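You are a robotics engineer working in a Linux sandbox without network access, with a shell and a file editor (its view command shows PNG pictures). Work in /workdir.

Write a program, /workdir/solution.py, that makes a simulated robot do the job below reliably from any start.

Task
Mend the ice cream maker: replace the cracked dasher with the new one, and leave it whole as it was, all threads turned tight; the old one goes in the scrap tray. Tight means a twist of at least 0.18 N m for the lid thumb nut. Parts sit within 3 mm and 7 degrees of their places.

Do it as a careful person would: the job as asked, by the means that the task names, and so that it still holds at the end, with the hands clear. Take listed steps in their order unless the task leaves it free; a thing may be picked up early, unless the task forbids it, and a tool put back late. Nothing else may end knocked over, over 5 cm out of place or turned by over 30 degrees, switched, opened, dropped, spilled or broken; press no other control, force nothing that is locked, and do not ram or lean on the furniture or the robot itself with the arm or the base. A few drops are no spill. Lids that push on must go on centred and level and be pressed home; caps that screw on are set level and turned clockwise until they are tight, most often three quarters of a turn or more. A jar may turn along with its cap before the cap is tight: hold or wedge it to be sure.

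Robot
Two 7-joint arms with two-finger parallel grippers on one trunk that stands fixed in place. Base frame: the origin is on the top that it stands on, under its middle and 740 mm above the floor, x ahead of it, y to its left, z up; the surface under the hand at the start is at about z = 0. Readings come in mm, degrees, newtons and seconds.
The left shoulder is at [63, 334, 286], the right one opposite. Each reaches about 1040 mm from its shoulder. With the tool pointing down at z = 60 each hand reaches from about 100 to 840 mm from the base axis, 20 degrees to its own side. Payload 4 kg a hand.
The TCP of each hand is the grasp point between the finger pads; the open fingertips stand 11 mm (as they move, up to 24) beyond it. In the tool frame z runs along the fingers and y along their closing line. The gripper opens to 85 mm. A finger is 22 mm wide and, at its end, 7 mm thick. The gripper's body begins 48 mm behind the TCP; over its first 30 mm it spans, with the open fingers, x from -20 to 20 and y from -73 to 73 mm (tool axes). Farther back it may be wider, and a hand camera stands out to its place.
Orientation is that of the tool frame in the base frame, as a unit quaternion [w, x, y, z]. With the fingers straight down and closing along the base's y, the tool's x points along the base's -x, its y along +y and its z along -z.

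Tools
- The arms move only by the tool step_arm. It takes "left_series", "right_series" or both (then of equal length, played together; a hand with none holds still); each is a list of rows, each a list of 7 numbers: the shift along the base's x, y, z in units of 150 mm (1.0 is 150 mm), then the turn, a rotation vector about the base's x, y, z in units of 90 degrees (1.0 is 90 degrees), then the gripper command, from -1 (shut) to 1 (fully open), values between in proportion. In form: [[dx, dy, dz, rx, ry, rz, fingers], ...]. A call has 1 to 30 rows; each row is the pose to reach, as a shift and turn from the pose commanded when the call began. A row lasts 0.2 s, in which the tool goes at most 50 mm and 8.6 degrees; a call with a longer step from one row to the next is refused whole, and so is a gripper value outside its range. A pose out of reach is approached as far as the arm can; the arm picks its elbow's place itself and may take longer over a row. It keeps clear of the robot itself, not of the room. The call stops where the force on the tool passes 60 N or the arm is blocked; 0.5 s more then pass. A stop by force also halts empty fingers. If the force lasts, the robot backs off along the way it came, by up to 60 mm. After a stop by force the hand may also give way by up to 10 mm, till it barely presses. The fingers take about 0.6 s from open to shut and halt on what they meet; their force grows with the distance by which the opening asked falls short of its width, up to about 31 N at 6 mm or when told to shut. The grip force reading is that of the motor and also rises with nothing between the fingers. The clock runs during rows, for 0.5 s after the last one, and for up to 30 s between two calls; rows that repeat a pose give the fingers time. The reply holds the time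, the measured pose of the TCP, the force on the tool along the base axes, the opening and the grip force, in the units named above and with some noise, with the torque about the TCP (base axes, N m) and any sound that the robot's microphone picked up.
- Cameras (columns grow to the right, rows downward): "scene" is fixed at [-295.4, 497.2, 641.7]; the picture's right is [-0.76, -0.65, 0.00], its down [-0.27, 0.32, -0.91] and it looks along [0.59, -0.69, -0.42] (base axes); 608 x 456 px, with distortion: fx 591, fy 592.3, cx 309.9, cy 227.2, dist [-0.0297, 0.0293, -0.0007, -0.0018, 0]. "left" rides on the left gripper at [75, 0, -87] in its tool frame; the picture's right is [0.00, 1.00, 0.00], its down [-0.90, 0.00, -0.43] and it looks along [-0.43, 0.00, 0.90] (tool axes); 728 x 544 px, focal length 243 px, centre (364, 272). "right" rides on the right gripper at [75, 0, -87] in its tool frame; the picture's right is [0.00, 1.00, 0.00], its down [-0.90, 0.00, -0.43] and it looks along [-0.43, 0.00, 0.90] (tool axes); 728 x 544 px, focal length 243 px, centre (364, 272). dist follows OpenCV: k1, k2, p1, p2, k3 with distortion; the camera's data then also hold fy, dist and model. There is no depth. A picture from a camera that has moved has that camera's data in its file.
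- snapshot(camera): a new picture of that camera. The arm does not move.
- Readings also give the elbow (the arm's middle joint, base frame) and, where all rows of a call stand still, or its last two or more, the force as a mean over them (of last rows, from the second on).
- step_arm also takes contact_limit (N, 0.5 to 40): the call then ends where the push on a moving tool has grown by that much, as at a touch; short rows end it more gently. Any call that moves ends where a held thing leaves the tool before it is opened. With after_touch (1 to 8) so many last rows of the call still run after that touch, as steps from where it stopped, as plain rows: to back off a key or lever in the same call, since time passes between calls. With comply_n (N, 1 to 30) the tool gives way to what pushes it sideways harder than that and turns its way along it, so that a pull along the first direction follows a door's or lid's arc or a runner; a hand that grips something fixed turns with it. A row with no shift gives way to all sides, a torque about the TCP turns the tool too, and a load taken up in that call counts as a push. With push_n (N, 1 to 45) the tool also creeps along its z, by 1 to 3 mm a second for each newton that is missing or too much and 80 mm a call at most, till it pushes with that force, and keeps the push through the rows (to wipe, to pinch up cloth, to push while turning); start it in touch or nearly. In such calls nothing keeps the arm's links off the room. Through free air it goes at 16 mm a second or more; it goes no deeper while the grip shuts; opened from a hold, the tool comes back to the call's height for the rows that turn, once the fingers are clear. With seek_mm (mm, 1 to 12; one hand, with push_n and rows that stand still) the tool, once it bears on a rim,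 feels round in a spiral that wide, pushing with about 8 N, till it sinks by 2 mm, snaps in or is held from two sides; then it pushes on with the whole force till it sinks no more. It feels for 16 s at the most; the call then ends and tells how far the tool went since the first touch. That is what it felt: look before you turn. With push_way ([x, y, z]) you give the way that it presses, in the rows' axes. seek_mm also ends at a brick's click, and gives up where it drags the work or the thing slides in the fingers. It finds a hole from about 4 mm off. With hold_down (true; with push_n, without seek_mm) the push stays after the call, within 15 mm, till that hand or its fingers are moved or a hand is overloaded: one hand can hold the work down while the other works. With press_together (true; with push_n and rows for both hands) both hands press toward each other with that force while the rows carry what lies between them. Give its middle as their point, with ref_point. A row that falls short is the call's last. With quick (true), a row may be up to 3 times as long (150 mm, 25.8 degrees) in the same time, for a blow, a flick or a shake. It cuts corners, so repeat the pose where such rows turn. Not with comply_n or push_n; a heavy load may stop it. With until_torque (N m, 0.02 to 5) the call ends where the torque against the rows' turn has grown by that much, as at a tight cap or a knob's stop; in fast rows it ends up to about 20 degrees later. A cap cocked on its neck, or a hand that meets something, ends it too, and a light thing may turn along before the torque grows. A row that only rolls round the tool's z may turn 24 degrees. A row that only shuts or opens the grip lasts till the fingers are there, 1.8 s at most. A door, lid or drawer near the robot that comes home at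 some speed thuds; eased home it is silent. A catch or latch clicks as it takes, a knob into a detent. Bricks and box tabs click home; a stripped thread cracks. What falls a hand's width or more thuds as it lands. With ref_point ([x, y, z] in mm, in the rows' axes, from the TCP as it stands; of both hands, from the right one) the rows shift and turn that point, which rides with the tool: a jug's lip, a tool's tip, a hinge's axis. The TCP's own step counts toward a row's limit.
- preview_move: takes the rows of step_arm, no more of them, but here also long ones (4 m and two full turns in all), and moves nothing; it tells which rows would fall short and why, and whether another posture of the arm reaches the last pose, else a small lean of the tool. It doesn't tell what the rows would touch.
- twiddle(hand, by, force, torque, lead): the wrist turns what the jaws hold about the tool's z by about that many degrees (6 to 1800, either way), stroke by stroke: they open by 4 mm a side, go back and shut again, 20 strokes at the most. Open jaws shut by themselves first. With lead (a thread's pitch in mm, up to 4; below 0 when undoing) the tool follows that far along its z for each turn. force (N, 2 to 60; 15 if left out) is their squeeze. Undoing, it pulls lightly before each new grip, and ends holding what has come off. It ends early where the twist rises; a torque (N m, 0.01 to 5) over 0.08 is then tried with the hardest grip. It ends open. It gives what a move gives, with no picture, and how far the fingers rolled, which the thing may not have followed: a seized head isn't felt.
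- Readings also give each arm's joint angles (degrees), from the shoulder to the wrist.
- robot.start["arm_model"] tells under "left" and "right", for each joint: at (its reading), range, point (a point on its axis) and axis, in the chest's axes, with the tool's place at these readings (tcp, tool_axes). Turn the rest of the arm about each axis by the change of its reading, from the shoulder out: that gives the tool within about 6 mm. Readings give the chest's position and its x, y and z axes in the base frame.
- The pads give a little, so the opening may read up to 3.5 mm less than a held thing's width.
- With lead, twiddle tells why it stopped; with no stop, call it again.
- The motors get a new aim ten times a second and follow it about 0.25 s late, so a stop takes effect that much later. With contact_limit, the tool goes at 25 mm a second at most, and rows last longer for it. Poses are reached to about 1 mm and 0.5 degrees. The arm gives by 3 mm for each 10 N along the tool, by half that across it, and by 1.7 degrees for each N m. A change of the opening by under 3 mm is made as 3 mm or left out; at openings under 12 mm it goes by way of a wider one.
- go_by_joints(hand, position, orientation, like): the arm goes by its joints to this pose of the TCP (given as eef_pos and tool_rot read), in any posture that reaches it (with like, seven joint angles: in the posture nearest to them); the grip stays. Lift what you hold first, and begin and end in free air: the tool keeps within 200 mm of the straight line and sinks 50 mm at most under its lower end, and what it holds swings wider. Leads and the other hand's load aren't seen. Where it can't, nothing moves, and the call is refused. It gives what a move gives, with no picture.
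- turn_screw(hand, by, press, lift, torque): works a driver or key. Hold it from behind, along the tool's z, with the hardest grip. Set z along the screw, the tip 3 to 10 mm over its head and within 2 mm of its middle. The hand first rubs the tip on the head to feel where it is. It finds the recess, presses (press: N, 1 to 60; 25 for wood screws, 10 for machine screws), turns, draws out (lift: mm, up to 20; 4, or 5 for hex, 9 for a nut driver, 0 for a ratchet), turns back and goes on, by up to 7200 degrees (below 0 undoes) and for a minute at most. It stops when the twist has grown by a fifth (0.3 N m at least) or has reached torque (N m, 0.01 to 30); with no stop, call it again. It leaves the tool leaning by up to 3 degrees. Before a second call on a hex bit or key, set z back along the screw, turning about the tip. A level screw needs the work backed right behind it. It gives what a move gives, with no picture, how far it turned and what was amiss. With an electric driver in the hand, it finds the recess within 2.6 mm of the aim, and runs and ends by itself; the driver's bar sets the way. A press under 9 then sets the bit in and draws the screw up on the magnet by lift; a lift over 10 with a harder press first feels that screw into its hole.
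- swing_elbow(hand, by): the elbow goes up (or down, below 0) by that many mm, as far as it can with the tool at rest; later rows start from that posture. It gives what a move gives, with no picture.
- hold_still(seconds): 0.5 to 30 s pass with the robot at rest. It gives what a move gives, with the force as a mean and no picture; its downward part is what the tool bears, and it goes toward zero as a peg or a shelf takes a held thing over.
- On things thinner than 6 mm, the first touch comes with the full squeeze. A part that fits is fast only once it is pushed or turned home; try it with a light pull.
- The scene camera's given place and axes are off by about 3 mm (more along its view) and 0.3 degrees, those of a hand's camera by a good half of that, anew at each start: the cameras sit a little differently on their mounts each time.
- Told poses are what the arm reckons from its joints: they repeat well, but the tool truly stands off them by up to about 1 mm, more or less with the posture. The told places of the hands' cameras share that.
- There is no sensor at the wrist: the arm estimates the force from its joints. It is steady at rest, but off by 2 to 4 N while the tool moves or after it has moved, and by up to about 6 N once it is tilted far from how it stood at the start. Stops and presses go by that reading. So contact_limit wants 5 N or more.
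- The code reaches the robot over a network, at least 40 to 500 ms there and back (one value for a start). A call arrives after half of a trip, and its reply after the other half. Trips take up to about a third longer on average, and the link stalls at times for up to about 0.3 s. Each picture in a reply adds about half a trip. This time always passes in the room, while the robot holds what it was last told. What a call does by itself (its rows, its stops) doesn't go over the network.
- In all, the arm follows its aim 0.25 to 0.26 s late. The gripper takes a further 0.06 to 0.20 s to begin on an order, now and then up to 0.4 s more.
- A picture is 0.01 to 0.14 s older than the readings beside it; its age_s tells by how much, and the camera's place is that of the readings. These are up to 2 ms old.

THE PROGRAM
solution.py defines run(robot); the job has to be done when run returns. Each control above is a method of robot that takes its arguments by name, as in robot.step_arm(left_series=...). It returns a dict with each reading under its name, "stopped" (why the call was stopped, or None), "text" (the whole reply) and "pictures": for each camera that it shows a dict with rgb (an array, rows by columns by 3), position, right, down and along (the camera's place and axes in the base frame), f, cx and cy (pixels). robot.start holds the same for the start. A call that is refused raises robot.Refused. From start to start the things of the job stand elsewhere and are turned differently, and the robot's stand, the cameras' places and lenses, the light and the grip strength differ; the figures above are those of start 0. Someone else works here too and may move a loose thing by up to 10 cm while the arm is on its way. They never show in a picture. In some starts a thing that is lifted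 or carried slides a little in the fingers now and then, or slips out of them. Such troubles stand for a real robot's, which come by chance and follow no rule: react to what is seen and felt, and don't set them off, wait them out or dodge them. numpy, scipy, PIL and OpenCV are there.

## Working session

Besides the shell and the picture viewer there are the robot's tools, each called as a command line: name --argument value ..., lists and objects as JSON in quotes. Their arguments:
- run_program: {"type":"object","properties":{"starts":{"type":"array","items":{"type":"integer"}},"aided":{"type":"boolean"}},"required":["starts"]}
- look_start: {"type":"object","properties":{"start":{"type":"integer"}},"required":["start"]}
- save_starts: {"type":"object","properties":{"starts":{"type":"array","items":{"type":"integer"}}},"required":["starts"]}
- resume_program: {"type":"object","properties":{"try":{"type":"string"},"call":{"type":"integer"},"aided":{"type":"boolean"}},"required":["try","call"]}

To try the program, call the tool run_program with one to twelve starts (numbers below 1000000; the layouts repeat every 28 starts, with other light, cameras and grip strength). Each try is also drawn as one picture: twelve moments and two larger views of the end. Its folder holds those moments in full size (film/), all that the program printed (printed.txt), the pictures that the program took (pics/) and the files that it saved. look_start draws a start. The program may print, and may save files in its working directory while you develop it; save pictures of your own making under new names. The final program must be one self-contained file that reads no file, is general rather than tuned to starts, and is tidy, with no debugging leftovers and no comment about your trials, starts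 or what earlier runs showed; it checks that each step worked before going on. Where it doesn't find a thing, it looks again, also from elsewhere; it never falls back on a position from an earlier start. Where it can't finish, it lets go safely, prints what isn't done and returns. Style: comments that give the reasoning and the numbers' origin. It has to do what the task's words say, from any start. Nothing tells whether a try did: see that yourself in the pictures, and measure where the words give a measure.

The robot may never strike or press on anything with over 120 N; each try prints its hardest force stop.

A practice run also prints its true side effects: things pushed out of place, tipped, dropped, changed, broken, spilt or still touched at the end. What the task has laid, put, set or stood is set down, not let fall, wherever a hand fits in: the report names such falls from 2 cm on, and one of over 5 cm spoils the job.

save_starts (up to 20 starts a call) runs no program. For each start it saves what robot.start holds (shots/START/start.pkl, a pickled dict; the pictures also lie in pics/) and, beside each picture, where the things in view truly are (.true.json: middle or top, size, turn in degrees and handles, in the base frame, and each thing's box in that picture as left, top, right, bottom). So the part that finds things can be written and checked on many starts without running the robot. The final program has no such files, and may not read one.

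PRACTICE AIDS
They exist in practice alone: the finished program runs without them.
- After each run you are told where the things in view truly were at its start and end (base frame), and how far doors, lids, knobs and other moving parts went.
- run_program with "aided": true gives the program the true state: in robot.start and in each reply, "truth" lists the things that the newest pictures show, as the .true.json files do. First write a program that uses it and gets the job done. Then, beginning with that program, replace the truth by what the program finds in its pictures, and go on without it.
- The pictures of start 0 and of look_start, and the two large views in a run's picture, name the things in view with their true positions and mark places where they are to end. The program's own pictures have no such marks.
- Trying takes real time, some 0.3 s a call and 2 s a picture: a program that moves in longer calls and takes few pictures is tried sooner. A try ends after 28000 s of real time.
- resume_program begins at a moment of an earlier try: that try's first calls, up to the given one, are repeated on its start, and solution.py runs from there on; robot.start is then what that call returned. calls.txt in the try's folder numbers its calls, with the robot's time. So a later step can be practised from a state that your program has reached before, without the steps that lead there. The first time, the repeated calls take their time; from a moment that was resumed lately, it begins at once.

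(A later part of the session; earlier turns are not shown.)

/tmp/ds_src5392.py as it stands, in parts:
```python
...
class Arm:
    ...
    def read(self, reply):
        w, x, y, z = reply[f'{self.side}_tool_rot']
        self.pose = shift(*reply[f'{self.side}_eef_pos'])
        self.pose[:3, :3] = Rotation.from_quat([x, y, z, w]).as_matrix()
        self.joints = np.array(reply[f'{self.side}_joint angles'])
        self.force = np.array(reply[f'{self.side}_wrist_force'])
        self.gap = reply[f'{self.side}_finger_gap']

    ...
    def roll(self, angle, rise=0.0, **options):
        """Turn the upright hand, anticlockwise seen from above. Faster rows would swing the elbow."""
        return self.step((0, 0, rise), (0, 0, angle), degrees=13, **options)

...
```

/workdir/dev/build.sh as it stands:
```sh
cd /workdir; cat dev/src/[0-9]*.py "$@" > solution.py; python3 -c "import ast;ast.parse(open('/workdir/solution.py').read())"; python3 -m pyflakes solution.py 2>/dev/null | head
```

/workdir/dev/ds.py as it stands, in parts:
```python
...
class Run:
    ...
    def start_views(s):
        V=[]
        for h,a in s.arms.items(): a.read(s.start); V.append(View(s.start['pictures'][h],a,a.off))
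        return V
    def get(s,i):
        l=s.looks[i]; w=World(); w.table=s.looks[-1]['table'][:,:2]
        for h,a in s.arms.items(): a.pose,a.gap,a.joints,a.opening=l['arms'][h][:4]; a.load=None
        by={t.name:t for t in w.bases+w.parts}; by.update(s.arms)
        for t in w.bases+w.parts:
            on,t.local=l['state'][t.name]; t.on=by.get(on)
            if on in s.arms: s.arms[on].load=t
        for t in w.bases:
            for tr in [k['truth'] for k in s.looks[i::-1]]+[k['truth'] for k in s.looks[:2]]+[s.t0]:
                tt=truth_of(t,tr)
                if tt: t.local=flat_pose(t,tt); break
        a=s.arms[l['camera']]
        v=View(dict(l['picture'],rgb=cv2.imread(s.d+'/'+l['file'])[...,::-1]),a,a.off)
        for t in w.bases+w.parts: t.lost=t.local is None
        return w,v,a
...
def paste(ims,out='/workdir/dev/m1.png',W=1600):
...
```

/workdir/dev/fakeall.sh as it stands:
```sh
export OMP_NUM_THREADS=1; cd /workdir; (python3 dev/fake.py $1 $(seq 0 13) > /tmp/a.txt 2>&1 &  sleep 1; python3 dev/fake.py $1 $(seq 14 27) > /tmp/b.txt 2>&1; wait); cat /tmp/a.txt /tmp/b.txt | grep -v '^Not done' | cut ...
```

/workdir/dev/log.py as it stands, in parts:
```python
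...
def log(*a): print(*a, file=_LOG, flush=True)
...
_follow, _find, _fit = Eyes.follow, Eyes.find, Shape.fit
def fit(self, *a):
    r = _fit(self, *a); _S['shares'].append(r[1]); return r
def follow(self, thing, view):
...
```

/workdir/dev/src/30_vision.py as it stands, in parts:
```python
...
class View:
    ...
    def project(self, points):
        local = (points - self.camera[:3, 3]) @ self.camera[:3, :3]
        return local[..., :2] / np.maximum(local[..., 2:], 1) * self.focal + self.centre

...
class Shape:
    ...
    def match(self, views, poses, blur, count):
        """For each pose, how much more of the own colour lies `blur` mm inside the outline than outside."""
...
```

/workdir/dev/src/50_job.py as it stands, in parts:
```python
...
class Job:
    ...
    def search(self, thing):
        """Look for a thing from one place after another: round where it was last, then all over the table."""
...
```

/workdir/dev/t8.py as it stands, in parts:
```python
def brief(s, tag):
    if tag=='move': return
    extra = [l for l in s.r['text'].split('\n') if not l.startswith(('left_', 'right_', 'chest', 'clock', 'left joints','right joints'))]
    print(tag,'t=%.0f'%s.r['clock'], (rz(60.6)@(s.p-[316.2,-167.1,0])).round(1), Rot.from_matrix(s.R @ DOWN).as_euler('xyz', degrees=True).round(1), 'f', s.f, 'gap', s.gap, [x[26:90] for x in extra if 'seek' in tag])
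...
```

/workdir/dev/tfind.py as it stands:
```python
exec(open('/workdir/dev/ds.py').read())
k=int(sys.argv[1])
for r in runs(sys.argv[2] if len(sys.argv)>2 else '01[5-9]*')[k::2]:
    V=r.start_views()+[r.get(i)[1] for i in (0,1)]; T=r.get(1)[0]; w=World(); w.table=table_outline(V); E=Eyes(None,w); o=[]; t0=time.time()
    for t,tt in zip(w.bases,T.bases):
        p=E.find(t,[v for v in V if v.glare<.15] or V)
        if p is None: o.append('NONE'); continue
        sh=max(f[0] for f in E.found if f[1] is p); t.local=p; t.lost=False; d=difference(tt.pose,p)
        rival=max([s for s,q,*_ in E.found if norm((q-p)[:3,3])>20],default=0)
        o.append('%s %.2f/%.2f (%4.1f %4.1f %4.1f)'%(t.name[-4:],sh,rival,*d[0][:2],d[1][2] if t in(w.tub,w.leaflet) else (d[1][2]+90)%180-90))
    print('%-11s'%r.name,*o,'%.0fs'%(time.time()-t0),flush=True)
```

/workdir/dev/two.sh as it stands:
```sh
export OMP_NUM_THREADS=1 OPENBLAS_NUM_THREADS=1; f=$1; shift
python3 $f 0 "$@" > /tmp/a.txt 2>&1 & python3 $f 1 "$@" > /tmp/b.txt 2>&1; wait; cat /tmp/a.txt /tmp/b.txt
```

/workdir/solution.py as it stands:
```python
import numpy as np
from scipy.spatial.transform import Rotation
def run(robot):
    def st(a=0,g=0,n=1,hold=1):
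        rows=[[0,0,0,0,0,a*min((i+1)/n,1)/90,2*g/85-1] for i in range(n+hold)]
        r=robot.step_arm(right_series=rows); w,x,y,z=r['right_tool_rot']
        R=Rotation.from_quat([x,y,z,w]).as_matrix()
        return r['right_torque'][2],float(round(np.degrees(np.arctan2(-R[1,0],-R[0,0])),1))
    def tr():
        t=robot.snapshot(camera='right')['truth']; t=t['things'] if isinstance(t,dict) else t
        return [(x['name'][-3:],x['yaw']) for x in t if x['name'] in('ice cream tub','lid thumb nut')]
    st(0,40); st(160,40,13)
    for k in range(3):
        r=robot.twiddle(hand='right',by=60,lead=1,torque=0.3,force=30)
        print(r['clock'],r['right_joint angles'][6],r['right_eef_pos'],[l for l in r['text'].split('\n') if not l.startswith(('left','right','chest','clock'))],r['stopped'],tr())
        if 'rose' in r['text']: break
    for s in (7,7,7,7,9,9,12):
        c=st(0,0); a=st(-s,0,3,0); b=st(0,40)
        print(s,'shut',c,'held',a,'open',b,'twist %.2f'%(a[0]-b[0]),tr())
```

```bash
cd /workdir/dev; bash fakeall.sh | cut -c1-100 | paste - -; bash build.sh dev/log.py; cat > brief.sh <<'E'
# usage: brief.sh 024 : troubles, low shares, large errors
for d in /workdir/runs/$1_start*; do python3 - $d <<'P'
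import sys,re
L=open(sys.argv[1]+'/log.txt').read().split('\n'); print('##',sys.argv[1].split('/')[-1], [l for l in L if l.startswith('cpu')])
step='';n=0;look=''
for l in L:
    if l.startswith('===='):
        if n>1: print('   ',step,'nudges',n-1)
        step=l[5:];n=0
    if 'LOOK' in l: look=l.split()[2][4:7]; n+='look<insert' in l; n+= n==0 and 'bring<insert' in l
    m=re.match(r'\s+follow (.*?) (True|False) ([\d.]+) moved \[(.*?)\] \[(.*?)\](?: true-est \[(.*?)\])?',l)
    if m:
        e=[float(x) for x in (m[6] or '0 0 0').split()]; mv=[float(x) for x in m[4].split()]
        if m[2]=='False' or float(m[3])<(.58 if m[1] in('tub','scrap tray') else .72) or max(map(abs,e))>3 or max(map(abs,mv))>5: print('   ',look,l.strip()[:150])
    if l.startswith('!!!!'): print('   ',step,l[12:])
    if l.startswith('      find'):
        m=re.search(r'true-est \[(.*?)\]',l)
        if 'things' not in step or not m or max(abs(float(x)) for x in m[1].split())>4: print('   ',look,l.strip()[:150])
if n>1: print('   ',step,'nudges',n-1)
print('    rolled',re.findall(r'rolled: (\d+)','\n'.join(L)),set(re.findall(r'sound[^\n]*|heard[^\n]*','\n'.join(L))))
P
done
E
```

```text
0 sim 525 cpu 5 L0 R0 R0 R0 R40 R10 R0 R0 R0 R0 []	1 sim 544 cpu 5 L0 L0 R0 R0 L40 R0 R0 L0 R0 L0 []
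2 sim 537 cpu 6 R0 L0 R0 L0 R50 R10 L0 L0 R0 R0 []	3 sim 538 cpu 5 R0 R0 L0 R0 R50 R10 R0 R0 L0 R0 []
4 sim 531 cpu 6 L0 L0 L0 R0 R50 R0 R0 L10 L0 L0 []	5 sim 520 cpu 6 R0 R0 R0 R0 R50 R0 R0 R0 R0 R0 []
6 sim 547 cpu 5 R0 L0 L0 L0 L40 R10 R0 L0 L0 R0 []	7 sim 525 cpu 5 L0 L0 L0 L0 R40 L0 L0 L0 L0 L0 []
8 sim 543 cpu 6 R0 R0 L0 R0 L40 R0 R0 R0 L0 R0 []	9 sim 536 cpu 5 R0 R0 L0 L0 L40 R10 L0 R0 L0 R0 []
10 sim 512 cpu 5 R0 R0 R0 R10 L40 R0 R10 R0 R0 R0 []	11 sim 521 cpu 5 R0 R0 R0 R0 R70 R10 R0 R0 R0 R0 []
12 sim 547 cpu 6 R0 L0 R0 R0 L50 R0 R0 L10 R0 R0 []	13 sim 533 cpu 6 R0 L0 R0 R0 R50 R10 R0 L0 R0 R0 []
14 sim 526 cpu 6 R0 R0 R0 R0 R40 R0 R0 R0 R0 R0 []	15 sim 561 cpu 6 R0 L0 L0 R0 R60 R0 R0 L0 L0 R0 []
16 sim 527 cpu 6 R0 R0 R0 R0 L40 R10 R0 R0 R0 R0 []	17 sim 522 cpu 5 R0 R0 R0 R0 R60 R0 R0 R0 R0 R0 []
18 sim 555 cpu 6 R0 L0 R0 R0 R50 R0 R0 L0 R0 R0 []	19 sim 526 cpu 5 R0 R0 R0 R0 R40 R0 R0 R0 R0 R0 []
20 sim 520 cpu 5 L0 L0 L0 L0 L50 L0 L0 L0 L0 L0 []	21 sim 520 cpu 5 L0 L0 L0 L0 L50 L0 L0 L0 L0 L0 []
22 sim 592 cpu 7 R0 L0 R0 R0 R50 R10 R0 L10 R0 R0 []	23 sim 542 cpu 5 R0 L0 L0 L0 R50 R0 L0 L0 L0 R0 []
24 sim 559 cpu 6 R0 L0 L0 L0 R50 R0 L0 L10 L0 R0 []	25 sim 557 cpu 8 R0 R0 L0 L0 L60 R10 L0 R0 L0 R0 []
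26 sim 530 cpu 5 R0 R0 R0 R0 R40 R20 R0 R0 R0 R0 []	27 sim 513 cpu 5 R0 R0 R0 R0 R40 R0 R0 R0 R0 R0 []
```

run_program --starts '[29,32,34,36,37,38,39,40,43,45,46,48]' --aided true

```text
start 29: the program crashed; ended at 20 s after 5 calls; force stops 0; side effects: none; picture: runs/024_start29/film.png
truly, at the start (base frame, mm): ice cream tub middle [292.0, -105.0, 68.0], turned -21.0 degrees; new dasher middle [306.0, -304.0, 82.0], turned -76.0 degrees; ice cream lid middle [292.0, -105.0, 134.0], turned -21.0 degrees; ice cream crank middle [313.0, -113.0, 176.0], turned -21.0 degrees; lid thumb nut middle [210.0, -73.0, 132.0], turned -21.0 degrees; lid thumb nut middle [374.0, -136.0, 132.0], turned -21.0 degrees; cracked dasher middle [292.0, -105.0, 94.0], turned -21.0 degrees; scrap top [550.0, 187.0, 4.0], turned -52.0 degrees; ice cream leaflet middle [572.0, -176.0, 133.0], turned -99.0 degrees; scrap tray middle [550.0, 187.0, 15.0], turned -52.0 degrees; dasher holder middle [306.0, -304.0, 11.0], turned -76.0 degrees
truly, at the end (base frame, mm): ice cream tub middle [292.0, -105.0, 68.0], turned -21.0 degrees; new dasher middle [306.0, -304.0, 82.0], turned -76.0 degrees; ice cream lid middle [292.0, -105.0, 134.0], turned -21.0 degrees; ice cream crank middle [313.0, -113.0, 176.0], turned -21.0 degrees; lid thumb nut middle [210.0, -73.0, 132.0], turned -21.0 degrees; lid thumb nut middle [374.0, -136.0, 132.0], turned -21.0 degrees; cracked dasher middle [292.0, -105.0, 94.0], turned -21.0 degrees; scrap top [550.0, 187.0, 4.0], turned -52.0 degrees; ice cream leaflet middle [572.0, -176.0, 133.0], turned -99.0 degrees; dasher holder middle [306.0, -304.0, 11.0], turned -76.0 degrees; scrap tray middle [550.0, 187.0, 15.0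], turned -52.0 degrees
Traceback (most recent call last):
  File "solution.py", line 1526, in run
    job.run(); print('t', _S['clock']); log('cpu', time.process_time() - t0)
    ~~~~~~~^^
  File "solution.py", line 1448, in run
    while steps and self.attempt(*steps[0]):
                    ~~~~~~~~~~~~^^^^^^^^^^^
  File "solution.py", line 1506, in attempt
    return _attempt(self, name, step2, *a)
  File "solution.py", line 1435, in attempt
    step(*arguments)
    ~~~~^^^^^^^^^^^^
  File "solution.py", line 1504, in step2
    try: step(*a)
         ~~~~^^^^
  File "solution.py", line 1094, in survey
    pose = self.eyes.find(thing, views)
  File "solution.py", line 1520, in find
    _S['shares'] = [0]; P = _find(self, thing, views, *a)
                            ~~~~~^^^^^^^^^^^^^^^^^^^^^^^^
  File "solution.py", line 792, in find
    pose, share = shape.fit(views, guess, shift(*thing.centre(guess)), play, mistrust=0.1)
                  ~~~~~~~~~^^^^^^^^^^^^^^^^^^^^^^^^^^^^^^^^^^^^^^^^^^^^^^^^^^^^^^^^^^^^^^^
TypeError: fit() got an unexpected keyword argument 'mistrust'

start 32: the program crashed; ended at 21 s after 7 calls; force stops 0; side effects: none; picture: runs/024_start32/film.png
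truly, at the start (base frame, mm): ice cream tub middle [232.0, -245.0, 68.0], turned -90.0 degrees; new dasher middle [362.0, -325.0, 82.0], turned -87.0 degrees; ice cream lid middle [232.0, -245.0, 134.0], turned -90.0 degrees; ice cream crank middle [231.0, -268.0, 176.0], turned -90.0 degrees; lid thumb nut middle [232.0, -157.0, 132.0], turned -90.0 degrees; lid thumb nut middle [231.0, -333.0, 132.0], turned -90.0 degrees; cracked dasher middle [232.0, -245.0, 94.0], turned -90.0 degrees; scrap top [253.0, 105.0, 4.0], turned -94.0 degrees; ice cream leaflet middle [599.0, -292.0, 133.0], turned -92.0 degrees; dasher holder middle [362.0, -325.0, 11.0], turned -87.0 degrees; scrap tray middle [253.0, 105.0, 15.0], turned -94.0 degrees
truly, at the end (base frame, mm): ice cream tub middle [232.0, -245.0, 68.0], turned -90.0 degrees; new dasher middle [362.0, -325.0, 82.0], turned -87.0 degrees; ice cream lid middle [232.0, -245.0, 134.0], turned -90.0 degrees; ice cream crank middle [231.0, -268.0, 176.0], turned -90.0 degrees; lid thumb nut middle [232.0, -157.0, 132.0], turned -90.0 degrees; lid thumb nut middle [231.0, -333.0, 132.0], turned -90.0 degrees; cracked dasher middle [232.0, -245.0, 94.0], turned -90.0 degrees; scrap top [253.0, 105.0, 4.0], turned -94.0 degrees; dasher holder middle [362.0, -325.0, 11.0], turned -87.0 degrees; scrap tray middle [253.0, 105.0, 15.0], turned -94.0 degrees; ice cream leaflet middle [599.0, -292.0, 133.0], turned -92.0 degrees
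Traceback (most recent call last):
  File "solution.py", line 1526, in run
    job.run(); print('t', _S['clock']); log('cpu', time.process_time() - t0)
    ~~~~~~~^^
  File "solution.py", line 1448, in run
    while steps and self.attempt(*steps[0]):
                    ~~~~~~~~~~~~^^^^^^^^^^^
  File "solution.py", line 1506, in attempt
    return _attempt(self, name, step2, *a)
  File "solution.py", line 1435, in attempt
    step(*arguments)
    ~~~~^^^^^^^^^^^^
  File "solution.py", line 1504, in step2
    try: step(*a)
         ~~~~^^^^
  File "solution.py", line 1094, in survey
    pose = self.eyes.find(thing, views)
  File "solution.py", line 1520, in find
    _S['shares'] = [0]; P = _find(self, thing, views, *a)
                            ~~~~~^^^^^^^^^^^^^^^^^^^^^^^^
  File "solution.py", line 792, in find
    pose, share = shape.fit(views, guess, shift(*thing.centre(guess)), play, mistrust=0.1)
                  ~~~~~~~~~^^^^^^^^^^^^^^^^^^^^^^^^^^^^^^^^^^^^^^^^^^^^^^^^^^^^^^^^^^^^^^^
TypeError: fit() got an unexpected keyword argument 'mistrust'

start 34: the program crashed; ended at 19 s after 5 calls; force stops 0; side effects: none; picture: runs/024_start34/film.png
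truly, at the start (base frame, mm): ice cream tub middle [263.0, -194.0, 68.0], turned -127.0 degrees; new dasher middle [242.0, -398.0, 82.0], turned -115.0 degrees; ice cream lid middle [263.0, -194.0, 134.0], turned -127.0 degrees; ice cream crank middle [249.0, -212.0, 176.0], turned -127.0 degrees; lid thumb nut middle [315.0, -123.0, 132.0], turned -127.0 degrees; lid thumb nut middle [210.0, -264.0, 132.0], turned -127.0 degrees; cracked dasher middle [263.0, -194.0, 94.0], turned -127.0 degrees; scrap top [291.0, 178.0, 4.0], turned -65.0 degrees; ice cream leaflet middle [538.0, -245.0, 133.0], turned -101.0 degrees; dasher holder middle [242.0, -398.0, 11.0], turned -115.0 degrees; scrap tray middle [291.0, 178.0, 15.0], turned -65.0 degrees
truly, at the end (base frame, mm): ice cream tub middle [263.0, -194.0, 68.0], turned -127.0 degrees; new dasher middle [242.0, -398.0, 82.0], turned -115.0 degrees; ice cream lid middle [263.0, -194.0, 134.0], turned -127.0 degrees; ice cream crank middle [249.0, -212.0, 176.0], turned -127.0 degrees; lid thumb nut middle [315.0, -123.0, 132.0], turned -127.0 degrees; lid thumb nut middle [210.0, -264.0, 132.0], turned -127.0 degrees; cracked dasher middle [263.0, -194.0, 94.0], turned -127.0 degrees; scrap top [291.0, 178.0, 4.0], turned -65.0 degrees; ice cream leaflet middle [538.0, -245.0, 133.0], turned -101.0 degrees; scrap tray middle [291.0, 178.0, 15.0], turned -65.0 degrees; dasher holder middle [242.0, -398.0, 11.0], turned -115.0 degrees
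Traceback (most recent call last):
  File "solution.py", line 1526, in run
    job.run(); print('t', _S['clock']); log('cpu', time.process_time() - t0)
    ~~~~~~~^^
  File "solution.py", line 1448, in run
    while steps and self.attempt(*steps[0]):
                    ~~~~~~~~~~~~^^^^^^^^^^^
  File "solution.py", line 1506, in attempt
    return _attempt(self, name, step2, *a)
  File "solution.py", line 1435, in attempt
    step(*arguments)
    ~~~~^^^^^^^^^^^^
  File "solution.py", line 1504, in step2
    try: step(*a)
         ~~~~^^^^
  File "solution.py", line 1094, in survey
    pose = self.eyes.find(thing, views)
  File "solution.py", line 1520, in find
    _S['shares'] = [0]; P = _find(self, thing, views, *a)
                            ~~~~~^^^^^^^^^^^^^^^^^^^^^^^^
  File "solution.py", line 792, in find
    pose, share = shape.fit(views, guess, shift(*thing.centre(guess)), play, mistrust=0.1)
                  ~~~~~~~~~^^^^^^^^^^^^^^^^^^^^^^^^^^^^^^^^^^^^^^^^^^^^^^^^^^^^^^^^^^^^^^^
TypeError: fit() got an unexpected keyword argument 'mistrust'

start 36: the program crashed; ended at 22 s after 6 calls; force stops 0; side effects: none; picture: runs/024_start36/film.png
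truly, at the start (base frame, mm): ice cream tub middle [405.0, -223.0, 68.0], turned -92.0 degrees; new dasher middle [302.0, -470.0, 82.0], turned -62.0 degrees; ice cream lid middle [405.0, -223.0, 134.0], turned -92.0 degrees; ice cream crank middle [405.0, -246.0, 176.0], turned -92.0 degrees; lid thumb nut middle [408.0, -135.0, 132.0], turned -92.0 degrees; lid thumb nut middle [402.0, -311.0, 132.0], turned -92.0 degrees; cracked dasher middle [405.0, -223.0, 94.0], turned -92.0 degrees; scrap top [344.0, 12.0, 4.0], turned -92.0 degrees; ice cream leaflet middle [629.0, -208.0, 133.0], turned -86.0 degrees; dasher holder middle [302.0, -470.0, 11.0], turned -62.0 degrees; scrap tray middle [344.0, 12.0, 15.0], turned -92.0 degrees
truly, at the end (base frame, mm): ice cream tub middle [405.0, -223.0, 68.0], turned -92.0 degrees; new dasher middle [302.0, -470.0, 82.0], turned -62.0 degrees; ice cream lid middle [405.0, -223.0, 134.0], turned -92.0 degrees; ice cream crank middle [405.0, -246.0, 176.0], turned -92.0 degrees; lid thumb nut middle [408.0, -135.0, 132.0], turned -92.0 degrees; lid thumb nut middle [402.0, -311.0, 132.0], turned -92.0 degrees; cracked dasher middle [405.0, -223.0, 94.0], turned -92.0 degrees; scrap top [344.0, 12.0, 4.0], turned -92.0 degrees; ice cream leaflet middle [629.0, -208.0, 133.0], turned -86.0 degrees; scrap tray middle [344.0, 12.0, 15.0], turned -92.0 degrees
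Traceback (most recent call last):
  File "solution.py", line 1526, in run
    job.run(); print('t', _S['clock']); log('cpu', time.process_time() - t0)
    ~~~~~~~^^
  File "solution.py", line 1448, in run
    while steps and self.attempt(*steps[0]):
                    ~~~~~~~~~~~~^^^^^^^^^^^
  File "solution.py", line 1506, in attempt
    return _attempt(self, name, step2, *a)
  File "solution.py", line 1435, in attempt
    step(*arguments)
    ~~~~^^^^^^^^^^^^
  File "solution.py", line 1504, in step2
    try: step(*a)
         ~~~~^^^^
  File "solution.py", line 1094, in survey
    pose = self.eyes.find(thing, views)
  File "solution.py", line 1520, in find
    _S['shares'] = [0]; P = _find(self, thing, views, *a)
                            ~~~~~^^^^^^^^^^^^^^^^^^^^^^^^
  File "solution.py", line 792, in find
    pose, share = shape.fit(views, guess, shift(*thing.centre(guess)), play, mistrust=0.1)
                  ~~~~~~~~~^^^^^^^^^^^^^^^^^^^^^^^^^^^^^^^^^^^^^^^^^^^^^^^^^^^^^^^^^^^^^^^
TypeError: fit() got an unexpected keyword argument 'mistrust'

start 37: the program crashed; ended at 21 s after 6 calls; force stops 0; side effects: none; picture: runs/024_start37/film.png
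truly, at the start (base frame, mm): ice cream tub middle [308.0, -78.0, 68.0], turned -113.0 degrees; new dasher middle [196.0, -417.0, 82.0], turned -110.0 degrees; ice cream lid middle [308.0, -78.0, 134.0], turned -113.0 degrees; ice cream crank middle [299.0, -99.0, 176.0], turned -113.0 degrees; lid thumb nut middle [342.0, 3.0, 132.0], turned -113.0 degrees; lid thumb nut middle [274.0, -160.0, 132.0], turned -113.0 degrees; cracked dasher middle [308.0, -78.0, 94.0], turned -113.0 degrees; scrap top [404.0, 193.0, 4.0], turned -107.0 degrees; scrap tray middle [404.0, 193.0, 15.0], turned -107.0 degrees; ice cream leaflet middle [576.0, -170.0, 133.0], turned -102.0 degrees
truly, at the end (base frame, mm): ice cream tub middle [308.0, -78.0, 68.0], turned -113.0 degrees; new dasher middle [196.0, -417.0, 82.0], turned -110.0 degrees; ice cream lid middle [308.0, -78.0, 134.0], turned -113.0 degrees; ice cream crank middle [299.0, -99.0, 176.0], turned -113.0 degrees; lid thumb nut middle [342.0, 3.0, 132.0], turned -113.0 degrees; lid thumb nut middle [274.0, -160.0, 132.0], turned -113.0 degrees; cracked dasher middle [308.0, -78.0, 94.0], turned -113.0 degrees; scrap top [404.0, 193.0, 4.0], turned -107.0 degrees; ice cream leaflet middle [576.0, -170.0, 133.0], turned -102.0 degrees; scrap tray middle [404.0, 193.0, 15.0], turned -107.0 degrees
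Traceback (most recent call last):
  File "solution.py", line 1526, in run
    job.run(); print('t', _S['clock']); log('cpu', time.process_time() - t0)
    ~~~~~~~^^
  File "solution.py", line 1448, in run
    while steps and self.attempt(*steps[0]):
                    ~~~~~~~~~~~~^^^^^^^^^^^
  File "solution.py", line 1506, in attempt
    return _attempt(self, name, step2, *a)
  File "solution.py", line 1435, in attempt
    step(*arguments)
    ~~~~^^^^^^^^^^^^
  File "solution.py", line 1504, in step2
    try: step(*a)
         ~~~~^^^^
  File "solution.py", line 1094, in survey
    pose = self.eyes.find(thing, views)
  File "solution.py", line 1520, in find
    _S['shares'] = [0]; P = _find(self, thing, views, *a)
                            ~~~~~^^^^^^^^^^^^^^^^^^^^^^^^
  File "solution.py", line 792, in find
    pose, share = shape.fit(views, guess, shift(*thing.centre(guess)), play, mistrust=0.1)
                  ~~~~~~~~~^^^^^^^^^^^^^^^^^^^^^^^^^^^^^^^^^^^^^^^^^^^^^^^^^^^^^^^^^^^^^^^
TypeError: fit() got an unexpected keyword argument 'mistrust'

start 38: the program crashed; ended at 20 s after 5 calls; force stops 0; side effects: none; picture: runs/024_start38/film.png
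truly, at the start (base frame, mm): ice cream tub middle [439.0, -168.0, 68.0], turned -98.0 degrees; new dasher middle [451.0, -497.0, 82.0], turned -74.0 degrees; ice cream lid middle [439.0, -168.0, 134.0], turned -98.0 degrees; ice cream crank middle [436.0, -191.0, 176.0], turned -98.0 degrees; lid thumb nut middle [451.0, -81.0, 132.0], turned -98.0 degrees; lid thumb nut middle [427.0, -256.0, 132.0], turned -98.0 degrees; cracked dasher middle [439.0, -168.0, 94.0], turned -98.0 degrees; scrap top [245.0, 71.0, 4.0], turned -66.0 degrees; scrap tray middle [245.0, 71.0, 15.0], turned -66.0 degrees; ice cream leaflet middle [629.0, 43.0, 133.0], turned -43.0 degrees; dasher holder middle [451.0, -497.0, 11.0], turned -74.0 degrees
truly, at the end (base frame, mm): ice cream tub middle [439.0, -168.0, 68.0], turned -98.0 degrees; new dasher middle [451.0, -497.0, 82.0], turned -74.0 degrees; ice cream lid middle [439.0, -168.0, 134.0], turned -98.0 degrees; ice cream crank middle [436.0, -191.0, 176.0], turned -98.0 degrees; lid thumb nut middle [451.0, -81.0, 132.0], turned -98.0 degrees; lid thumb nut middle [427.0, -256.0, 132.0], turned -98.0 degrees; cracked dasher middle [439.0, -168.0, 94.0], turned -98.0 degrees; scrap top [245.0, 71.0, 4.0], turned -66.0 degrees; scrap tray middle [245.0, 71.0, 15.0], turned -66.0 degrees; ice cream leaflet middle [629.0, 43.0, 133.0], turned -43.0 degrees
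Traceback (most recent call last):
  File "solution.py", line 1526, in run
    job.run(); print('t', _S['clock']); log('cpu', time.process_time() - t0)
    ~~~~~~~^^
  File "solution.py", line 1448, in run
    while steps and self.attempt(*steps[0]):
                    ~~~~~~~~~~~~^^^^^^^^^^^
  File "solution.py", line 1506, in attempt
    return _attempt(self, name, step2, *a)
  File "solution.py", line 1435, in attempt
    step(*arguments)
    ~~~~^^^^^^^^^^^^
  File "solution.py", line 1504, in step2
    try: step(*a)
         ~~~~^^^^
  File "solution.py", line 1094, in survey
    pose = self.eyes.find(thing, views)
  File "solution.py", line 1520, in find
    _S['shares'] = [0]; P = _find(self, thing, views, *a)
                            ~~~~~^^^^^^^^^^^^^^^^^^^^^^^^
  File "solution.py", line 792, in find
    pose, share = shape.fit(views, guess, shift(*thing.centre(guess)), play, mistrust=0.1)
                  ~~~~~~~~~^^^^^^^^^^^^^^^^^^^^^^^^^^^^^^^^^^^^^^^^^^^^^^^^^^^^^^^^^^^^^^^
TypeError: fit() got an unexpected keyword argument 'mistrust'

start 39: the program crashed; ended at 17 s after 5 calls; force stops 0; side effects: none; picture: runs/024_start39/film.png
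truly, at the start (base frame, mm): ice cream tub middle [369.0, -402.0, 68.0], turned -73.0 degrees; new dasher middle [106.0, -487.0, 82.0], turned -106.0 degrees; ice cream lid middle [369.0, -402.0, 134.0], turned -73.0 degrees; ice cream crank middle [376.0, -423.0, 176.0], turned -73.0 degrees; lid thumb nut middle [344.0, -317.0, 132.0], turned -73.0 degrees; lid thumb nut middle [395.0, -486.0, 132.0], turned -73.0 degrees; cracked dasher middle [369.0, -402.0, 94.0], turned -73.0 degrees; scrap top [337.0, -142.0, 4.0], turned 98.0 degrees; ice cream leaflet middle [631.0, -186.0, 133.0], turned -92.0 degrees; scrap tray middle [337.0, -142.0, 15.0], turned 98.0 degrees
truly, at the end (base frame, mm): ice cream tub middle [369.0, -402.0, 68.0], turned -73.0 degrees; new dasher middle [106.0, -487.0, 82.0], turned -106.0 degrees; ice cream lid middle [369.0, -402.0, 134.0], turned -73.0 degrees; ice cream crank middle [376.0, -423.0, 176.0], turned -73.0 degrees; lid thumb nut middle [344.0, -317.0, 132.0], turned -73.0 degrees; lid thumb nut middle [395.0, -486.0, 132.0], turned -73.0 degrees; cracked dasher middle [369.0, -402.0, 94.0], turned -73.0 degrees; scrap top [337.0, -142.0, 4.0], turned 98.0 degrees; scrap tray middle [337.0, -142.0, 15.0], turned 98.0 degrees; ice cream leaflet middle [631.0, -186.0, 133.0], turned -92.0 degrees
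Traceback (most recent call last):
  File "solution.py", line 1526, in run
    job.run(); print('t', _S['clock']); log('cpu', time.process_time() - t0)
    ~~~~~~~^^
  File "solution.py", line 1448, in run
    while steps and self.attempt(*steps[0]):
                    ~~~~~~~~~~~~^^^^^^^^^^^
  File "solution.py", line 1506, in attempt
    return _attempt(self, name, step2, *a)
  File "solution.py", line 1435, in attempt
    step(*arguments)
    ~~~~^^^^^^^^^^^^
  File "solution.py", line 1504, in step2
    try: step(*a)
         ~~~~^^^^
  File "solution.py", line 1094, in survey
    pose = self.eyes.find(thing, views)
  File "solution.py", line 1520, in find
    _S['shares'] = [0]; P = _find(self, thing, views, *a)
                            ~~~~~^^^^^^^^^^^^^^^^^^^^^^^^
  File "solution.py", line 792, in find
    pose, share = shape.fit(views, guess, shift(*thing.centre(guess)), play, mistrust=0.1)
                  ~~~~~~~~~^^^^^^^^^^^^^^^^^^^^^^^^^^^^^^^^^^^^^^^^^^^^^^^^^^^^^^^^^^^^^^^
TypeError: fit() got an unexpected keyword argument 'mistrust'

start 40: the program crashed; ended at 20 s after 7 calls; force stops 0; side effects: none; picture: runs/024_start40/film.png
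truly, at the start (base frame, mm): ice cream tub middle [283.0, -307.0, 68.0], turned -159.0 degrees; new dasher middle [144.0, -518.0, 82.0], turned -88.0 degrees; ice cream lid middle [283.0, -307.0, 134.0], turned -159.0 degrees; ice cream crank middle [262.0, -315.0, 176.0], turned -159.0 degrees; lid thumb nut middle [365.0, -275.0, 132.0], turned -159.0 degrees; lid thumb nut middle [201.0, -338.0, 132.0], turned -159.0 degrees; cracked dasher middle [283.0, -307.0, 94.0], turned -159.0 degrees; scrap top [278.0, -69.0, 4.0], turned -97.0 degrees; ice cream leaflet middle [588.0, -205.0, 133.0], turned -82.0 degrees; dasher holder middle [144.0, -518.0, 11.0], turned -88.0 degrees; scrap tray middle [278.0, -69.0, 15.0], turned -97.0 degrees
truly, at the end (base frame, mm): ice cream tub middle [283.0, -307.0, 68.0], turned -159.0 degrees; new dasher middle [144.0, -518.0, 82.0], turned -88.0 degrees; ice cream lid middle [283.0, -307.0, 134.0], turned -159.0 degrees; ice cream crank middle [262.0, -315.0, 176.0], turned -159.0 degrees; lid thumb nut middle [365.0, -275.0, 132.0], turned -159.0 degrees; lid thumb nut middle [201.0, -338.0, 132.0], turned -159.0 degrees; cracked dasher middle [283.0, -307.0, 94.0], turned -159.0 degrees; scrap top [278.0, -69.0, 4.0], turned -97.0 degrees; ice cream leaflet middle [588.0, -205.0, 133.0], turned -82.0 degrees; scrap tray middle [278.0, -69.0, 15.0], turned -97.0 degrees
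Traceback (most recent call last):
  File "solution.py", line 1526, in run
    job.run(); print('t', _S['clock']); log('cpu', time.process_time() - t0)
    ~~~~~~~^^
  File "solution.py", line 1448, in run
    while steps and self.attempt(*steps[0]):
                    ~~~~~~~~~~~~^^^^^^^^^^^
  File "solution.py", line 1506, in attempt
    return _attempt(self, name, step2, *a)
  File "solution.py", line 1435, in attempt
    step(*arguments)
    ~~~~^^^^^^^^^^^^
  File "solution.py", line 1504, in step2
    try: step(*a)
         ~~~~^^^^
  File "solution.py", line 1094, in survey
    pose = self.eyes.find(thing, views)
  File "solution.py", line 1520, in find
    _S['shares'] = [0]; P = _find(self, thing, views, *a)
                            ~~~~~^^^^^^^^^^^^^^^^^^^^^^^^
  File "solution.py", line 792, in find
    pose, share = shape.fit(views, guess, shift(*thing.centre(guess)), play, mistrust=0.1)
                  ~~~~~~~~~^^^^^^^^^^^^^^^^^^^^^^^^^^^^^^^^^^^^^^^^^^^^^^^^^^^^^^^^^^^^^^^
TypeError: fit() got an unexpected keyword argument 'mistrust'

start 43: the program crashed; ended at 21 s after 6 calls; force stops 0; side effects: none; picture: runs/024_start43/film.png
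truly, at the start (base frame, mm): ice cream tub middle [246.0, -167.0, 68.0], turned -152.0 degrees; new dasher middle [390.0, -413.0, 82.0], turned -62.0 degrees; ice cream lid middle [246.0, -167.0, 134.0], turned -152.0 degrees; ice cream crank middle [226.0, -177.0, 176.0], turned -152.0 degrees; lid thumb nut middle [323.0, -125.0, 132.0], turned -152.0 degrees; lid thumb nut middle [168.0, -208.0, 132.0], turned -152.0 degrees; cracked dasher middle [246.0, -167.0, 94.0], turned -152.0 degrees; scrap top [521.0, 189.0, 4.0], turned -78.0 degrees; dasher holder middle [390.0, -413.0, 11.0], turned -62.0 degrees; ice cream leaflet middle [633.0, -216.0, 133.0], turned -77.0 degrees; scrap tray middle [521.0, 189.0, 15.0], turned -78.0 degrees
truly, at the end (base frame, mm): ice cream tub middle [246.0, -167.0, 68.0], turned -152.0 degrees; new dasher middle [390.0, -413.0, 82.0], turned -62.0 degrees; ice cream lid middle [246.0, -167.0, 134.0], turned -152.0 degrees; ice cream crank middle [226.0, -177.0, 176.0], turned -152.0 degrees; lid thumb nut middle [323.0, -125.0, 132.0], turned -152.0 degrees; lid thumb nut middle [168.0, -208.0, 132.0], turned -152.0 degrees; cracked dasher middle [246.0, -167.0, 94.0], turned -152.0 degrees; scrap top [521.0, 189.0, 4.0], turned -78.0 degrees; ice cream leaflet middle [633.0, -216.0, 133.0], turned -77.0 degrees; scrap tray middle [521.0, 189.0, 15.0], turned -78.0 degrees; dasher holder middle [390.0, -413.0, 11.0], turned -62.0 degrees
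Traceback (most recent call last):
  File "solution.py", line 1526, in run
    job.run(); print('t', _S['clock']); log('cpu', time.process_time() - t0)
    ~~~~~~~^^
  File "solution.py", line 1448, in run
    while steps and self.attempt(*steps[0]):
                    ~~~~~~~~~~~~^^^^^^^^^^^
  File "solution.py", line 1506, in attempt
    return _attempt(self, name, step2, *a)
  File "solution.py", line 1435, in attempt
    step(*arguments)
    ~~~~^^^^^^^^^^^^
  File "solution.py", line 1504, in step2
    try: step(*a)
         ~~~~^^^^
  File "solution.py", line 1094, in survey
    pose = self.eyes.find(thing, views)
  File "solution.py", line 1520, in find
    _S['shares'] = [0]; P = _find(self, thing, views, *a)
                            ~~~~~^^^^^^^^^^^^^^^^^^^^^^^^
  File "solution.py", line 792, in find
    pose, share = shape.fit(views, guess, shift(*thing.centre(guess)), play, mistrust=0.1)
                  ~~~~~~~~~^^^^^^^^^^^^^^^^^^^^^^^^^^^^^^^^^^^^^^^^^^^^^^^^^^^^^^^^^^^^^^^
TypeError: fit() got an unexpected keyword argument 'mistrust'

start 45: the program crashed; ended at 21 s after 6 calls; force stops 0; side effects: none; picture: runs/024_start45/film.png
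truly, at the start (base frame, mm): ice cream tub middle [312.0, -168.0, 68.0], turned -112.0 degrees; new dasher middle [399.0, -411.0, 82.0], turned -88.0 degrees; ice cream lid middle [312.0, -168.0, 134.0], turned -112.0 degrees; ice cream crank middle [304.0, -189.0, 176.0], turned -112.0 degrees; lid thumb nut middle [345.0, -86.0, 132.0], turned -112.0 degrees; lid thumb nut middle [280.0, -249.0, 132.0], turned -112.0 degrees; cracked dasher middle [312.0, -168.0, 94.0], turned -112.0 degrees; scrap top [495.0, 130.0, 4.0], turned -87.0 degrees; scrap tray middle [495.0, 130.0, 15.0], turned -87.0 degrees; ice cream leaflet middle [590.0, -267.0, 133.0], turned -80.0 degrees; dasher holder middle [399.0, -411.0, 11.0], turned -88.0 degrees
truly, at the end (base frame, mm): ice cream tub middle [312.0, -168.0, 68.0], turned -112.0 degrees; new dasher middle [399.0, -411.0, 82.0], turned -88.0 degrees; ice cream lid middle [312.0, -168.0, 134.0], turned -112.0 degrees; ice cream crank middle [304.0, -189.0, 176.0], turned -112.0 degrees; lid thumb nut middle [345.0, -86.0, 132.0], turned -112.0 degrees; lid thumb nut middle [280.0, -249.0, 132.0], turned -112.0 degrees; cracked dasher middle [312.0, -168.0, 94.0], turned -112.0 degrees; scrap top [495.0, 130.0, 4.0], turned -87.0 degrees; ice cream leaflet middle [590.0, -267.0, 133.0], turned -80.0 degrees; scrap tray middle [495.0, 130.0, 15.0], turned -87.0 degrees; dasher holder middle [399.0, -411.0, 11.0], turned -88.0 degrees
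Traceback (most recent call last):
  File "solution.py", line 1526, in run
    job.run(); print('t', _S['clock']); log('cpu', time.process_time() - t0)
    ~~~~~~~^^
  File "solution.py", line 1448, in run
    while steps and self.attempt(*steps[0]):
                    ~~~~~~~~~~~~^^^^^^^^^^^
  File "solution.py", line 1506, in attempt
    return _attempt(self, name, step2, *a)
  File "solution.py", line 1435, in attempt
    step(*arguments)
    ~~~~^^^^^^^^^^^^
  File "solution.py", line 1504, in step2
    try: step(*a)
         ~~~~^^^^
  File "solution.py", line 1094, in survey
    pose = self.eyes.find(thing, views)
  File "solution.py", line 1520, in find
    _S['shares'] = [0]; P = _find(self, thing, views, *a)
                            ~~~~~^^^^^^^^^^^^^^^^^^^^^^^^
  File "solution.py", line 792, in find
    pose, share = shape.fit(views, guess, shift(*thing.centre(guess)), play, mistrust=0.1)
                  ~~~~~~~~~^^^^^^^^^^^^^^^^^^^^^^^^^^^^^^^^^^^^^^^^^^^^^^^^^^^^^^^^^^^^^^^
TypeError: fit() got an unexpected keyword argument 'mistrust'

start 46: the program crashed; ended at 19 s after 5 calls; force stops 0; side effects: none; picture: runs/024_start46/film.png
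truly, at the start (base frame, mm): ice cream tub middle [286.0, -247.0, 68.0], turned -136.0 degrees; new dasher middle [370.0, -525.0, 82.0], turned -67.0 degrees; ice cream lid middle [286.0, -247.0, 134.0], turned -136.0 degrees; ice cream crank middle [270.0, -263.0, 176.0], turned -136.0 degrees; lid thumb nut middle [350.0, -186.0, 132.0], turned -136.0 degrees; lid thumb nut middle [223.0, -308.0, 132.0], turned -136.0 degrees; cracked dasher middle [286.0, -247.0, 94.0], turned -136.0 degrees; scrap top [356.0, 132.0, 4.0], turned -59.0 degrees; ice cream leaflet middle [607.0, -275.0, 133.0], turned -109.0 degrees; dasher holder middle [370.0, -525.0, 11.0], turned -67.0 degrees; scrap tray middle [356.0, 132.0, 15.0], turned -59.0 degrees
truly, at the end (base frame, mm): ice cream tub middle [286.0, -247.0, 68.0], turned -136.0 degrees; new dasher middle [370.0, -525.0, 82.0], turned -67.0 degrees; ice cream lid middle [286.0, -247.0, 134.0], turned -136.0 degrees; ice cream crank middle [270.0, -263.0, 176.0], turned -136.0 degrees; lid thumb nut middle [350.0, -186.0, 132.0], turned -136.0 degrees; lid thumb nut middle [223.0, -308.0, 132.0], turned -136.0 degrees; cracked dasher middle [286.0, -247.0, 94.0], turned -136.0 degrees; scrap top [356.0, 132.0, 4.0], turned -59.0 degrees; scrap tray middle [356.0, 132.0, 15.0], turned -59.0 degrees; ice cream leaflet middle [607.0, -275.0, 133.0], turned -109.0 degrees
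Traceback (most recent call last):
  File "solution.py", line 1526, in run
    job.run(); print('t', _S['clock']); log('cpu', time.process_time() - t0)
    ~~~~~~~^^
  File "solution.py", line 1448, in run
    while steps and self.attempt(*steps[0]):
                    ~~~~~~~~~~~~^^^^^^^^^^^
  File "solution.py", line 1506, in attempt
    return _attempt(self, name, step2, *a)
  File "solution.py", line 1435, in attempt
    step(*arguments)
    ~~~~^^^^^^^^^^^^
  File "solution.py", line 1504, in step2
    try: step(*a)
         ~~~~^^^^
  File "solution.py", line 1094, in survey
    pose = self.eyes.find(thing, views)
  File "solution.py", line 1520, in find
    _S['shares'] = [0]; P = _find(self, thing, views, *a)
                            ~~~~~^^^^^^^^^^^^^^^^^^^^^^^^
  File "solution.py", line 792, in find
    pose, share = shape.fit(views, guess, shift(*thing.centre(guess)), play, mistrust=0.1)
                  ~~~~~~~~~^^^^^^^^^^^^^^^^^^^^^^^^^^^^^^^^^^^^^^^^^^^^^^^^^^^^^^^^^^^^^^^
TypeError: fit() got an unexpected keyword argument 'mistrust'

start 48: the program crashed; ended at 20 s after 4 calls; force stops 0; side effects: none; picture: runs/024_start48/film.png
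truly, at the start (base frame, mm): ice cream tub middle [522.0, 12.0, 68.0], turned 146.0 degrees; new dasher middle [268.0, 167.0, 82.0], turned 154.0 degrees; ice cream lid middle [522.0, 12.0, 134.0], turned 146.0 degrees; ice cream crank middle [503.0, 24.0, 176.0], turned 146.0 degrees; lid thumb nut middle [594.0, -38.0, 132.0], turned 146.0 degrees; lid thumb nut middle [449.0, 61.0, 132.0], turned 146.0 degrees; cracked dasher middle [522.0, 12.0, 94.0], turned 146.0 degrees; scrap top [854.0, 37.0, 4.0], turned -173.0 degrees; ice cream leaflet middle [469.0, -239.0, 133.0], turned 178.0 degrees; dasher holder middle [268.0, 167.0, 11.0], turned 154.0 degrees
truly, at the end (base frame, mm): ice cream tub middle [522.0, 12.0, 68.0], turned 146.0 degrees; new dasher middle [268.0, 167.0, 82.0], turned 154.0 degrees; ice cream lid middle [522.0, 12.0, 134.0], turned 146.0 degrees; ice cream crank middle [503.0, 24.0, 176.0], turned 146.0 degrees; lid thumb nut middle [594.0, -38.0, 132.0], turned 146.0 degrees; lid thumb nut middle [449.0, 61.0, 132.0], turned 146.0 degrees; cracked dasher middle [522.0, 12.0, 94.0], turned 146.0 degrees; scrap top [854.0, 37.0, 4.0], turned -173.0 degrees; ice cream leaflet middle [469.0, -239.0, 133.0], turned 178.0 degrees; dasher holder middle [268.0, 167.0, 11.0], turned 154.0 degrees
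Traceback (most recent call last):
  File "solution.py", line 1526, in run
    job.run(); print('t', _S['clock']); log('cpu', time.process_time() - t0)
    ~~~~~~~^^
  File "solution.py", line 1448, in run
    while steps and self.attempt(*steps[0]):
                    ~~~~~~~~~~~~^^^^^^^^^^^
  File "solution.py", line 1506, in attempt
    return _attempt(self, name, step2, *a)
  File "solution.py", line 1435, in attempt
    step(*arguments)
    ~~~~^^^^^^^^^^^^
  File "solution.py", line 1504, in step2
    try: step(*a)
         ~~~~^^^^
  File "solution.py", line 1094, in survey
    pose = self.eyes.find(thing, views)
  File "solution.py", line 1520, in find
    _S['shares'] = [0]; P = _find(self, thing, views, *a)
                            ~~~~~^^^^^^^^^^^^^^^^^^^^^^^^
  File "solution.py", line 792, in find
    pose, share = shape.fit(views, guess, shift(*thing.centre(guess)), play, mistrust=0.1)
                  ~~~~~~~~~^^^^^^^^^^^^^^^^^^^^^^^^^^^^^^^^^^^^^^^^^^^^^^^^^^^^^^^^^^^^^^^
TypeError: fit() got an unexpected keyword argument 'mistrust'
```

```bash
cd /workdir/dev; sed -i 's/^def fit(self, \*a):/def fit(self, *a, **k):/; s/r = _fit(self, \*a);/r = _fit(self, *a, **k);/' log.py; bash build.sh dev/log.py; sed -i 's/d=difference(tt.pose,p)/d=difference(p if tt.local is None else tt.pose,p)/' tfind.py; (bash two.sh tfind.py '024*' > /tmp/find.txt 2>&1 &)
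```

```text
(no output)
```

run_program --starts '[48]' --aided true

```text
start 48: the program ran to its end; ended at 311 s after 117 calls; force stops 0; side effects: none; picture: runs/025_start48/film.png
truly, at the start (base frame, mm): ice cream tub middle [522.0, 12.0, 68.0], turned 146.0 degrees; new dasher middle [268.0, 167.0, 82.0], turned 154.0 degrees; ice cream lid middle [522.0, 12.0, 134.0], turned 146.0 degrees; ice cream crank middle [503.0, 24.0, 176.0], turned 146.0 degrees; lid thumb nut middle [594.0, -38.0, 132.0], turned 146.0 degrees; lid thumb nut middle [449.0, 61.0, 132.0], turned 146.0 degrees; cracked dasher middle [522.0, 12.0, 94.0], turned 146.0 degrees; scrap top [854.0, 37.0, 4.0], turned -173.0 degrees; ice cream leaflet middle [469.0, -239.0, 133.0], turned 178.0 degrees; dasher holder middle [268.0, 167.0, 11.0], turned 154.0 degrees
truly, at the end (base frame, mm): ice cream tub middle [522.0, 12.0, 68.0], turned 146.0 degrees; new dasher middle [268.0, 167.0, 82.0], turned 154.0 degrees; ice cream lid middle [190.0, 0.0, 19.0], turned 135.0 degrees; ice cream crank middle [618.0, 149.0, 23.0], turned -180.0 degrees; lid thumb nut middle [340.0, 31.0, 11.0], turned 152.0 degrees; lid thumb nut middle [490.0, 179.0, 11.0], turned 125.0 degrees; cracked dasher middle [522.0, 12.0, 94.0], turned 146.0 degrees; scrap top [854.0, 37.0, 4.0], turned -173.0 degrees; dasher holder middle [268.0, 167.0, 11.0], turned 154.0 degrees; ice cream leaflet middle [469.0, -239.0, 133.0], turned 178.0 degrees
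Trying to lay the cracked dasher in the scrap tray: neither hand can lay the cracked dasher aside.
Trying to lay the cracked dasher in the scrap tray: neither hand can lay the cracked dasher aside.
Trying to lay the cracked dasher in the scrap tray: neither hand can lay the cracked dasher aside.
Trying to lay the cracked dasher in the scrap tray: neither hand can lay the cracked dasher aside.
Trying to lay the cracked dasher in the scrap tray: neither hand can lay the cracked dasher aside.
Trying to lay the cracked dasher in the scrap tray: neither hand can lay the cracked dasher aside.
Trying to lay the cracked dasher in the scrap tray: neither hand can lay the cracked dasher aside.
Trying to lay the cracked dasher in the scrap tray: neither hand can lay the cracked dasher aside.
Trying to lay the cracked dasher in the scrap tray: neither hand can lay the cracked dasher aside.
Not done: lay the cracked dasher in the scrap tray; put in the new dasher; put on the lid; screw the first thumb nut tight; screw the second thumb nut tight; put on the crank.
t 310.7
```

```bash
cd /workdir/dev; bash brief.sh 025; cut -c1-170 /tmp/find.txt
```

```text
## 025_start48 ['cpu 59.629378482999996']
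    001 find scrap tray 0.42 [ 358.9 -209.1    0. ]
    lay the cracked dasher in the scrap tray call 115  neither hand can lay the cracked dasher aside
    lay the cracked dasher in the scrap tray call 115  neither hand can lay the cracked dasher aside
    lay the cracked dasher in the scrap tray call 115  neither hand can lay the cracked dasher aside
    lay the cracked dasher in the scrap tray call 115  neither hand can lay the cracked dasher aside
    lay the cracked dasher in the scrap tray call 115  neither hand can lay the cracked dasher aside
    lay the cracked dasher in the scrap tray call 115  neither hand can lay the cracked dasher aside
    lay the cracked dasher in the scrap tray call 115  neither hand can lay the cracked dasher aside
    lay the cracked dasher in the scrap tray call 115  neither hand can lay the cracked dasher aside
    lay the cracked dasher in the scrap tray call 115  neither hand can lay the cracked dasher aside
    rolled [] set()
Traceback (most recent call last):
  File "/workdir/dev/tfind.py", line 3, in <module>
    for r in runs(sys.argv[2] if len(sys.argv)>2 else '01[5-9]*')[k::2]:
             ~~~~^^^^^^^^^^^^^^^^^^^^^^^^^^^^^^^^^^^^^^^^^^^^^^^^
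  File "<string>", line 57, in runs
  File "<string>", line 33, in __init__
  File "<string>", line 42, in get
TypeError: 'NoneType' object is not subscriptable
Traceback (most recent call last):
  File "/workdir/dev/tfind.py", line 3, in <module>
    for r in runs(sys.argv[2] if len(sys.argv)>2 else '01[5-9]*')[k::2]:
             ~~~~^^^^^^^^^^^^^^^^^^^^^^^^^^^^^^^^^^^^^^^^^^^^^^^^
  File "<string>", line 57, in runs
  File "<string>", line 33, in __init__
  File "<string>", line 42, in get
TypeError: 'NoneType' object is not subscriptable
```

```bash
cd /workdir/dev; sed -i "s/w.table=s.looks\[-1\]\['table'\]\[:,:2\]/w.table=s.looks[-1]['table']; w.table=None if w.table is None else w.table[:,:2]/" ds.py; cat > t2.py <<'E'
exec(open('/workdir/dev/ds.py').read())
R=Run('025_start48'); V=R.start_views()+[R.get(i)[1] for i in (0,1)]; w=R.get(3)[0]; print(w.table.round(),[v.glare for v in V])
ims=[]
for v in V:
    im=v.rgb.astype(np.uint8).copy()
    P=np.vstack([np.linspace(a,b,20) for a,b in zip(w.table,np.roll(w.table,1,0))]); P=np.c_[P,0*P[:,0]]
    for u in v.project(P): cv2.circle(im,tuple(np.clip(u,-9,999).astype(int).tolist()),2,(0,0,255),-1)
    ims.append(cv2.resize(im[:440],None,fx=.8,fy=.8))
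paste(ims,W=1200)
E
python3 t2.py | tr '\n' ' '; (bash two.sh tfind.py '024*' > /tmp/find.txt 2>&1 &)
```

```text
[[1020.  410.]  [ 120.  410.]  [  52.  380.]  [  13.  361.]  [ -64.   29.]  [ -64.  -29.]  [  13. -361.]  [ 100. -440.]  [ 230. -440.]  [1050. -360.]  [1050.  -10.]] [np.float64(0.0), np.float64(7.243280046936455e-06), np.float64(0.0), np.float64(2.5351480164277593e-05)] 
```

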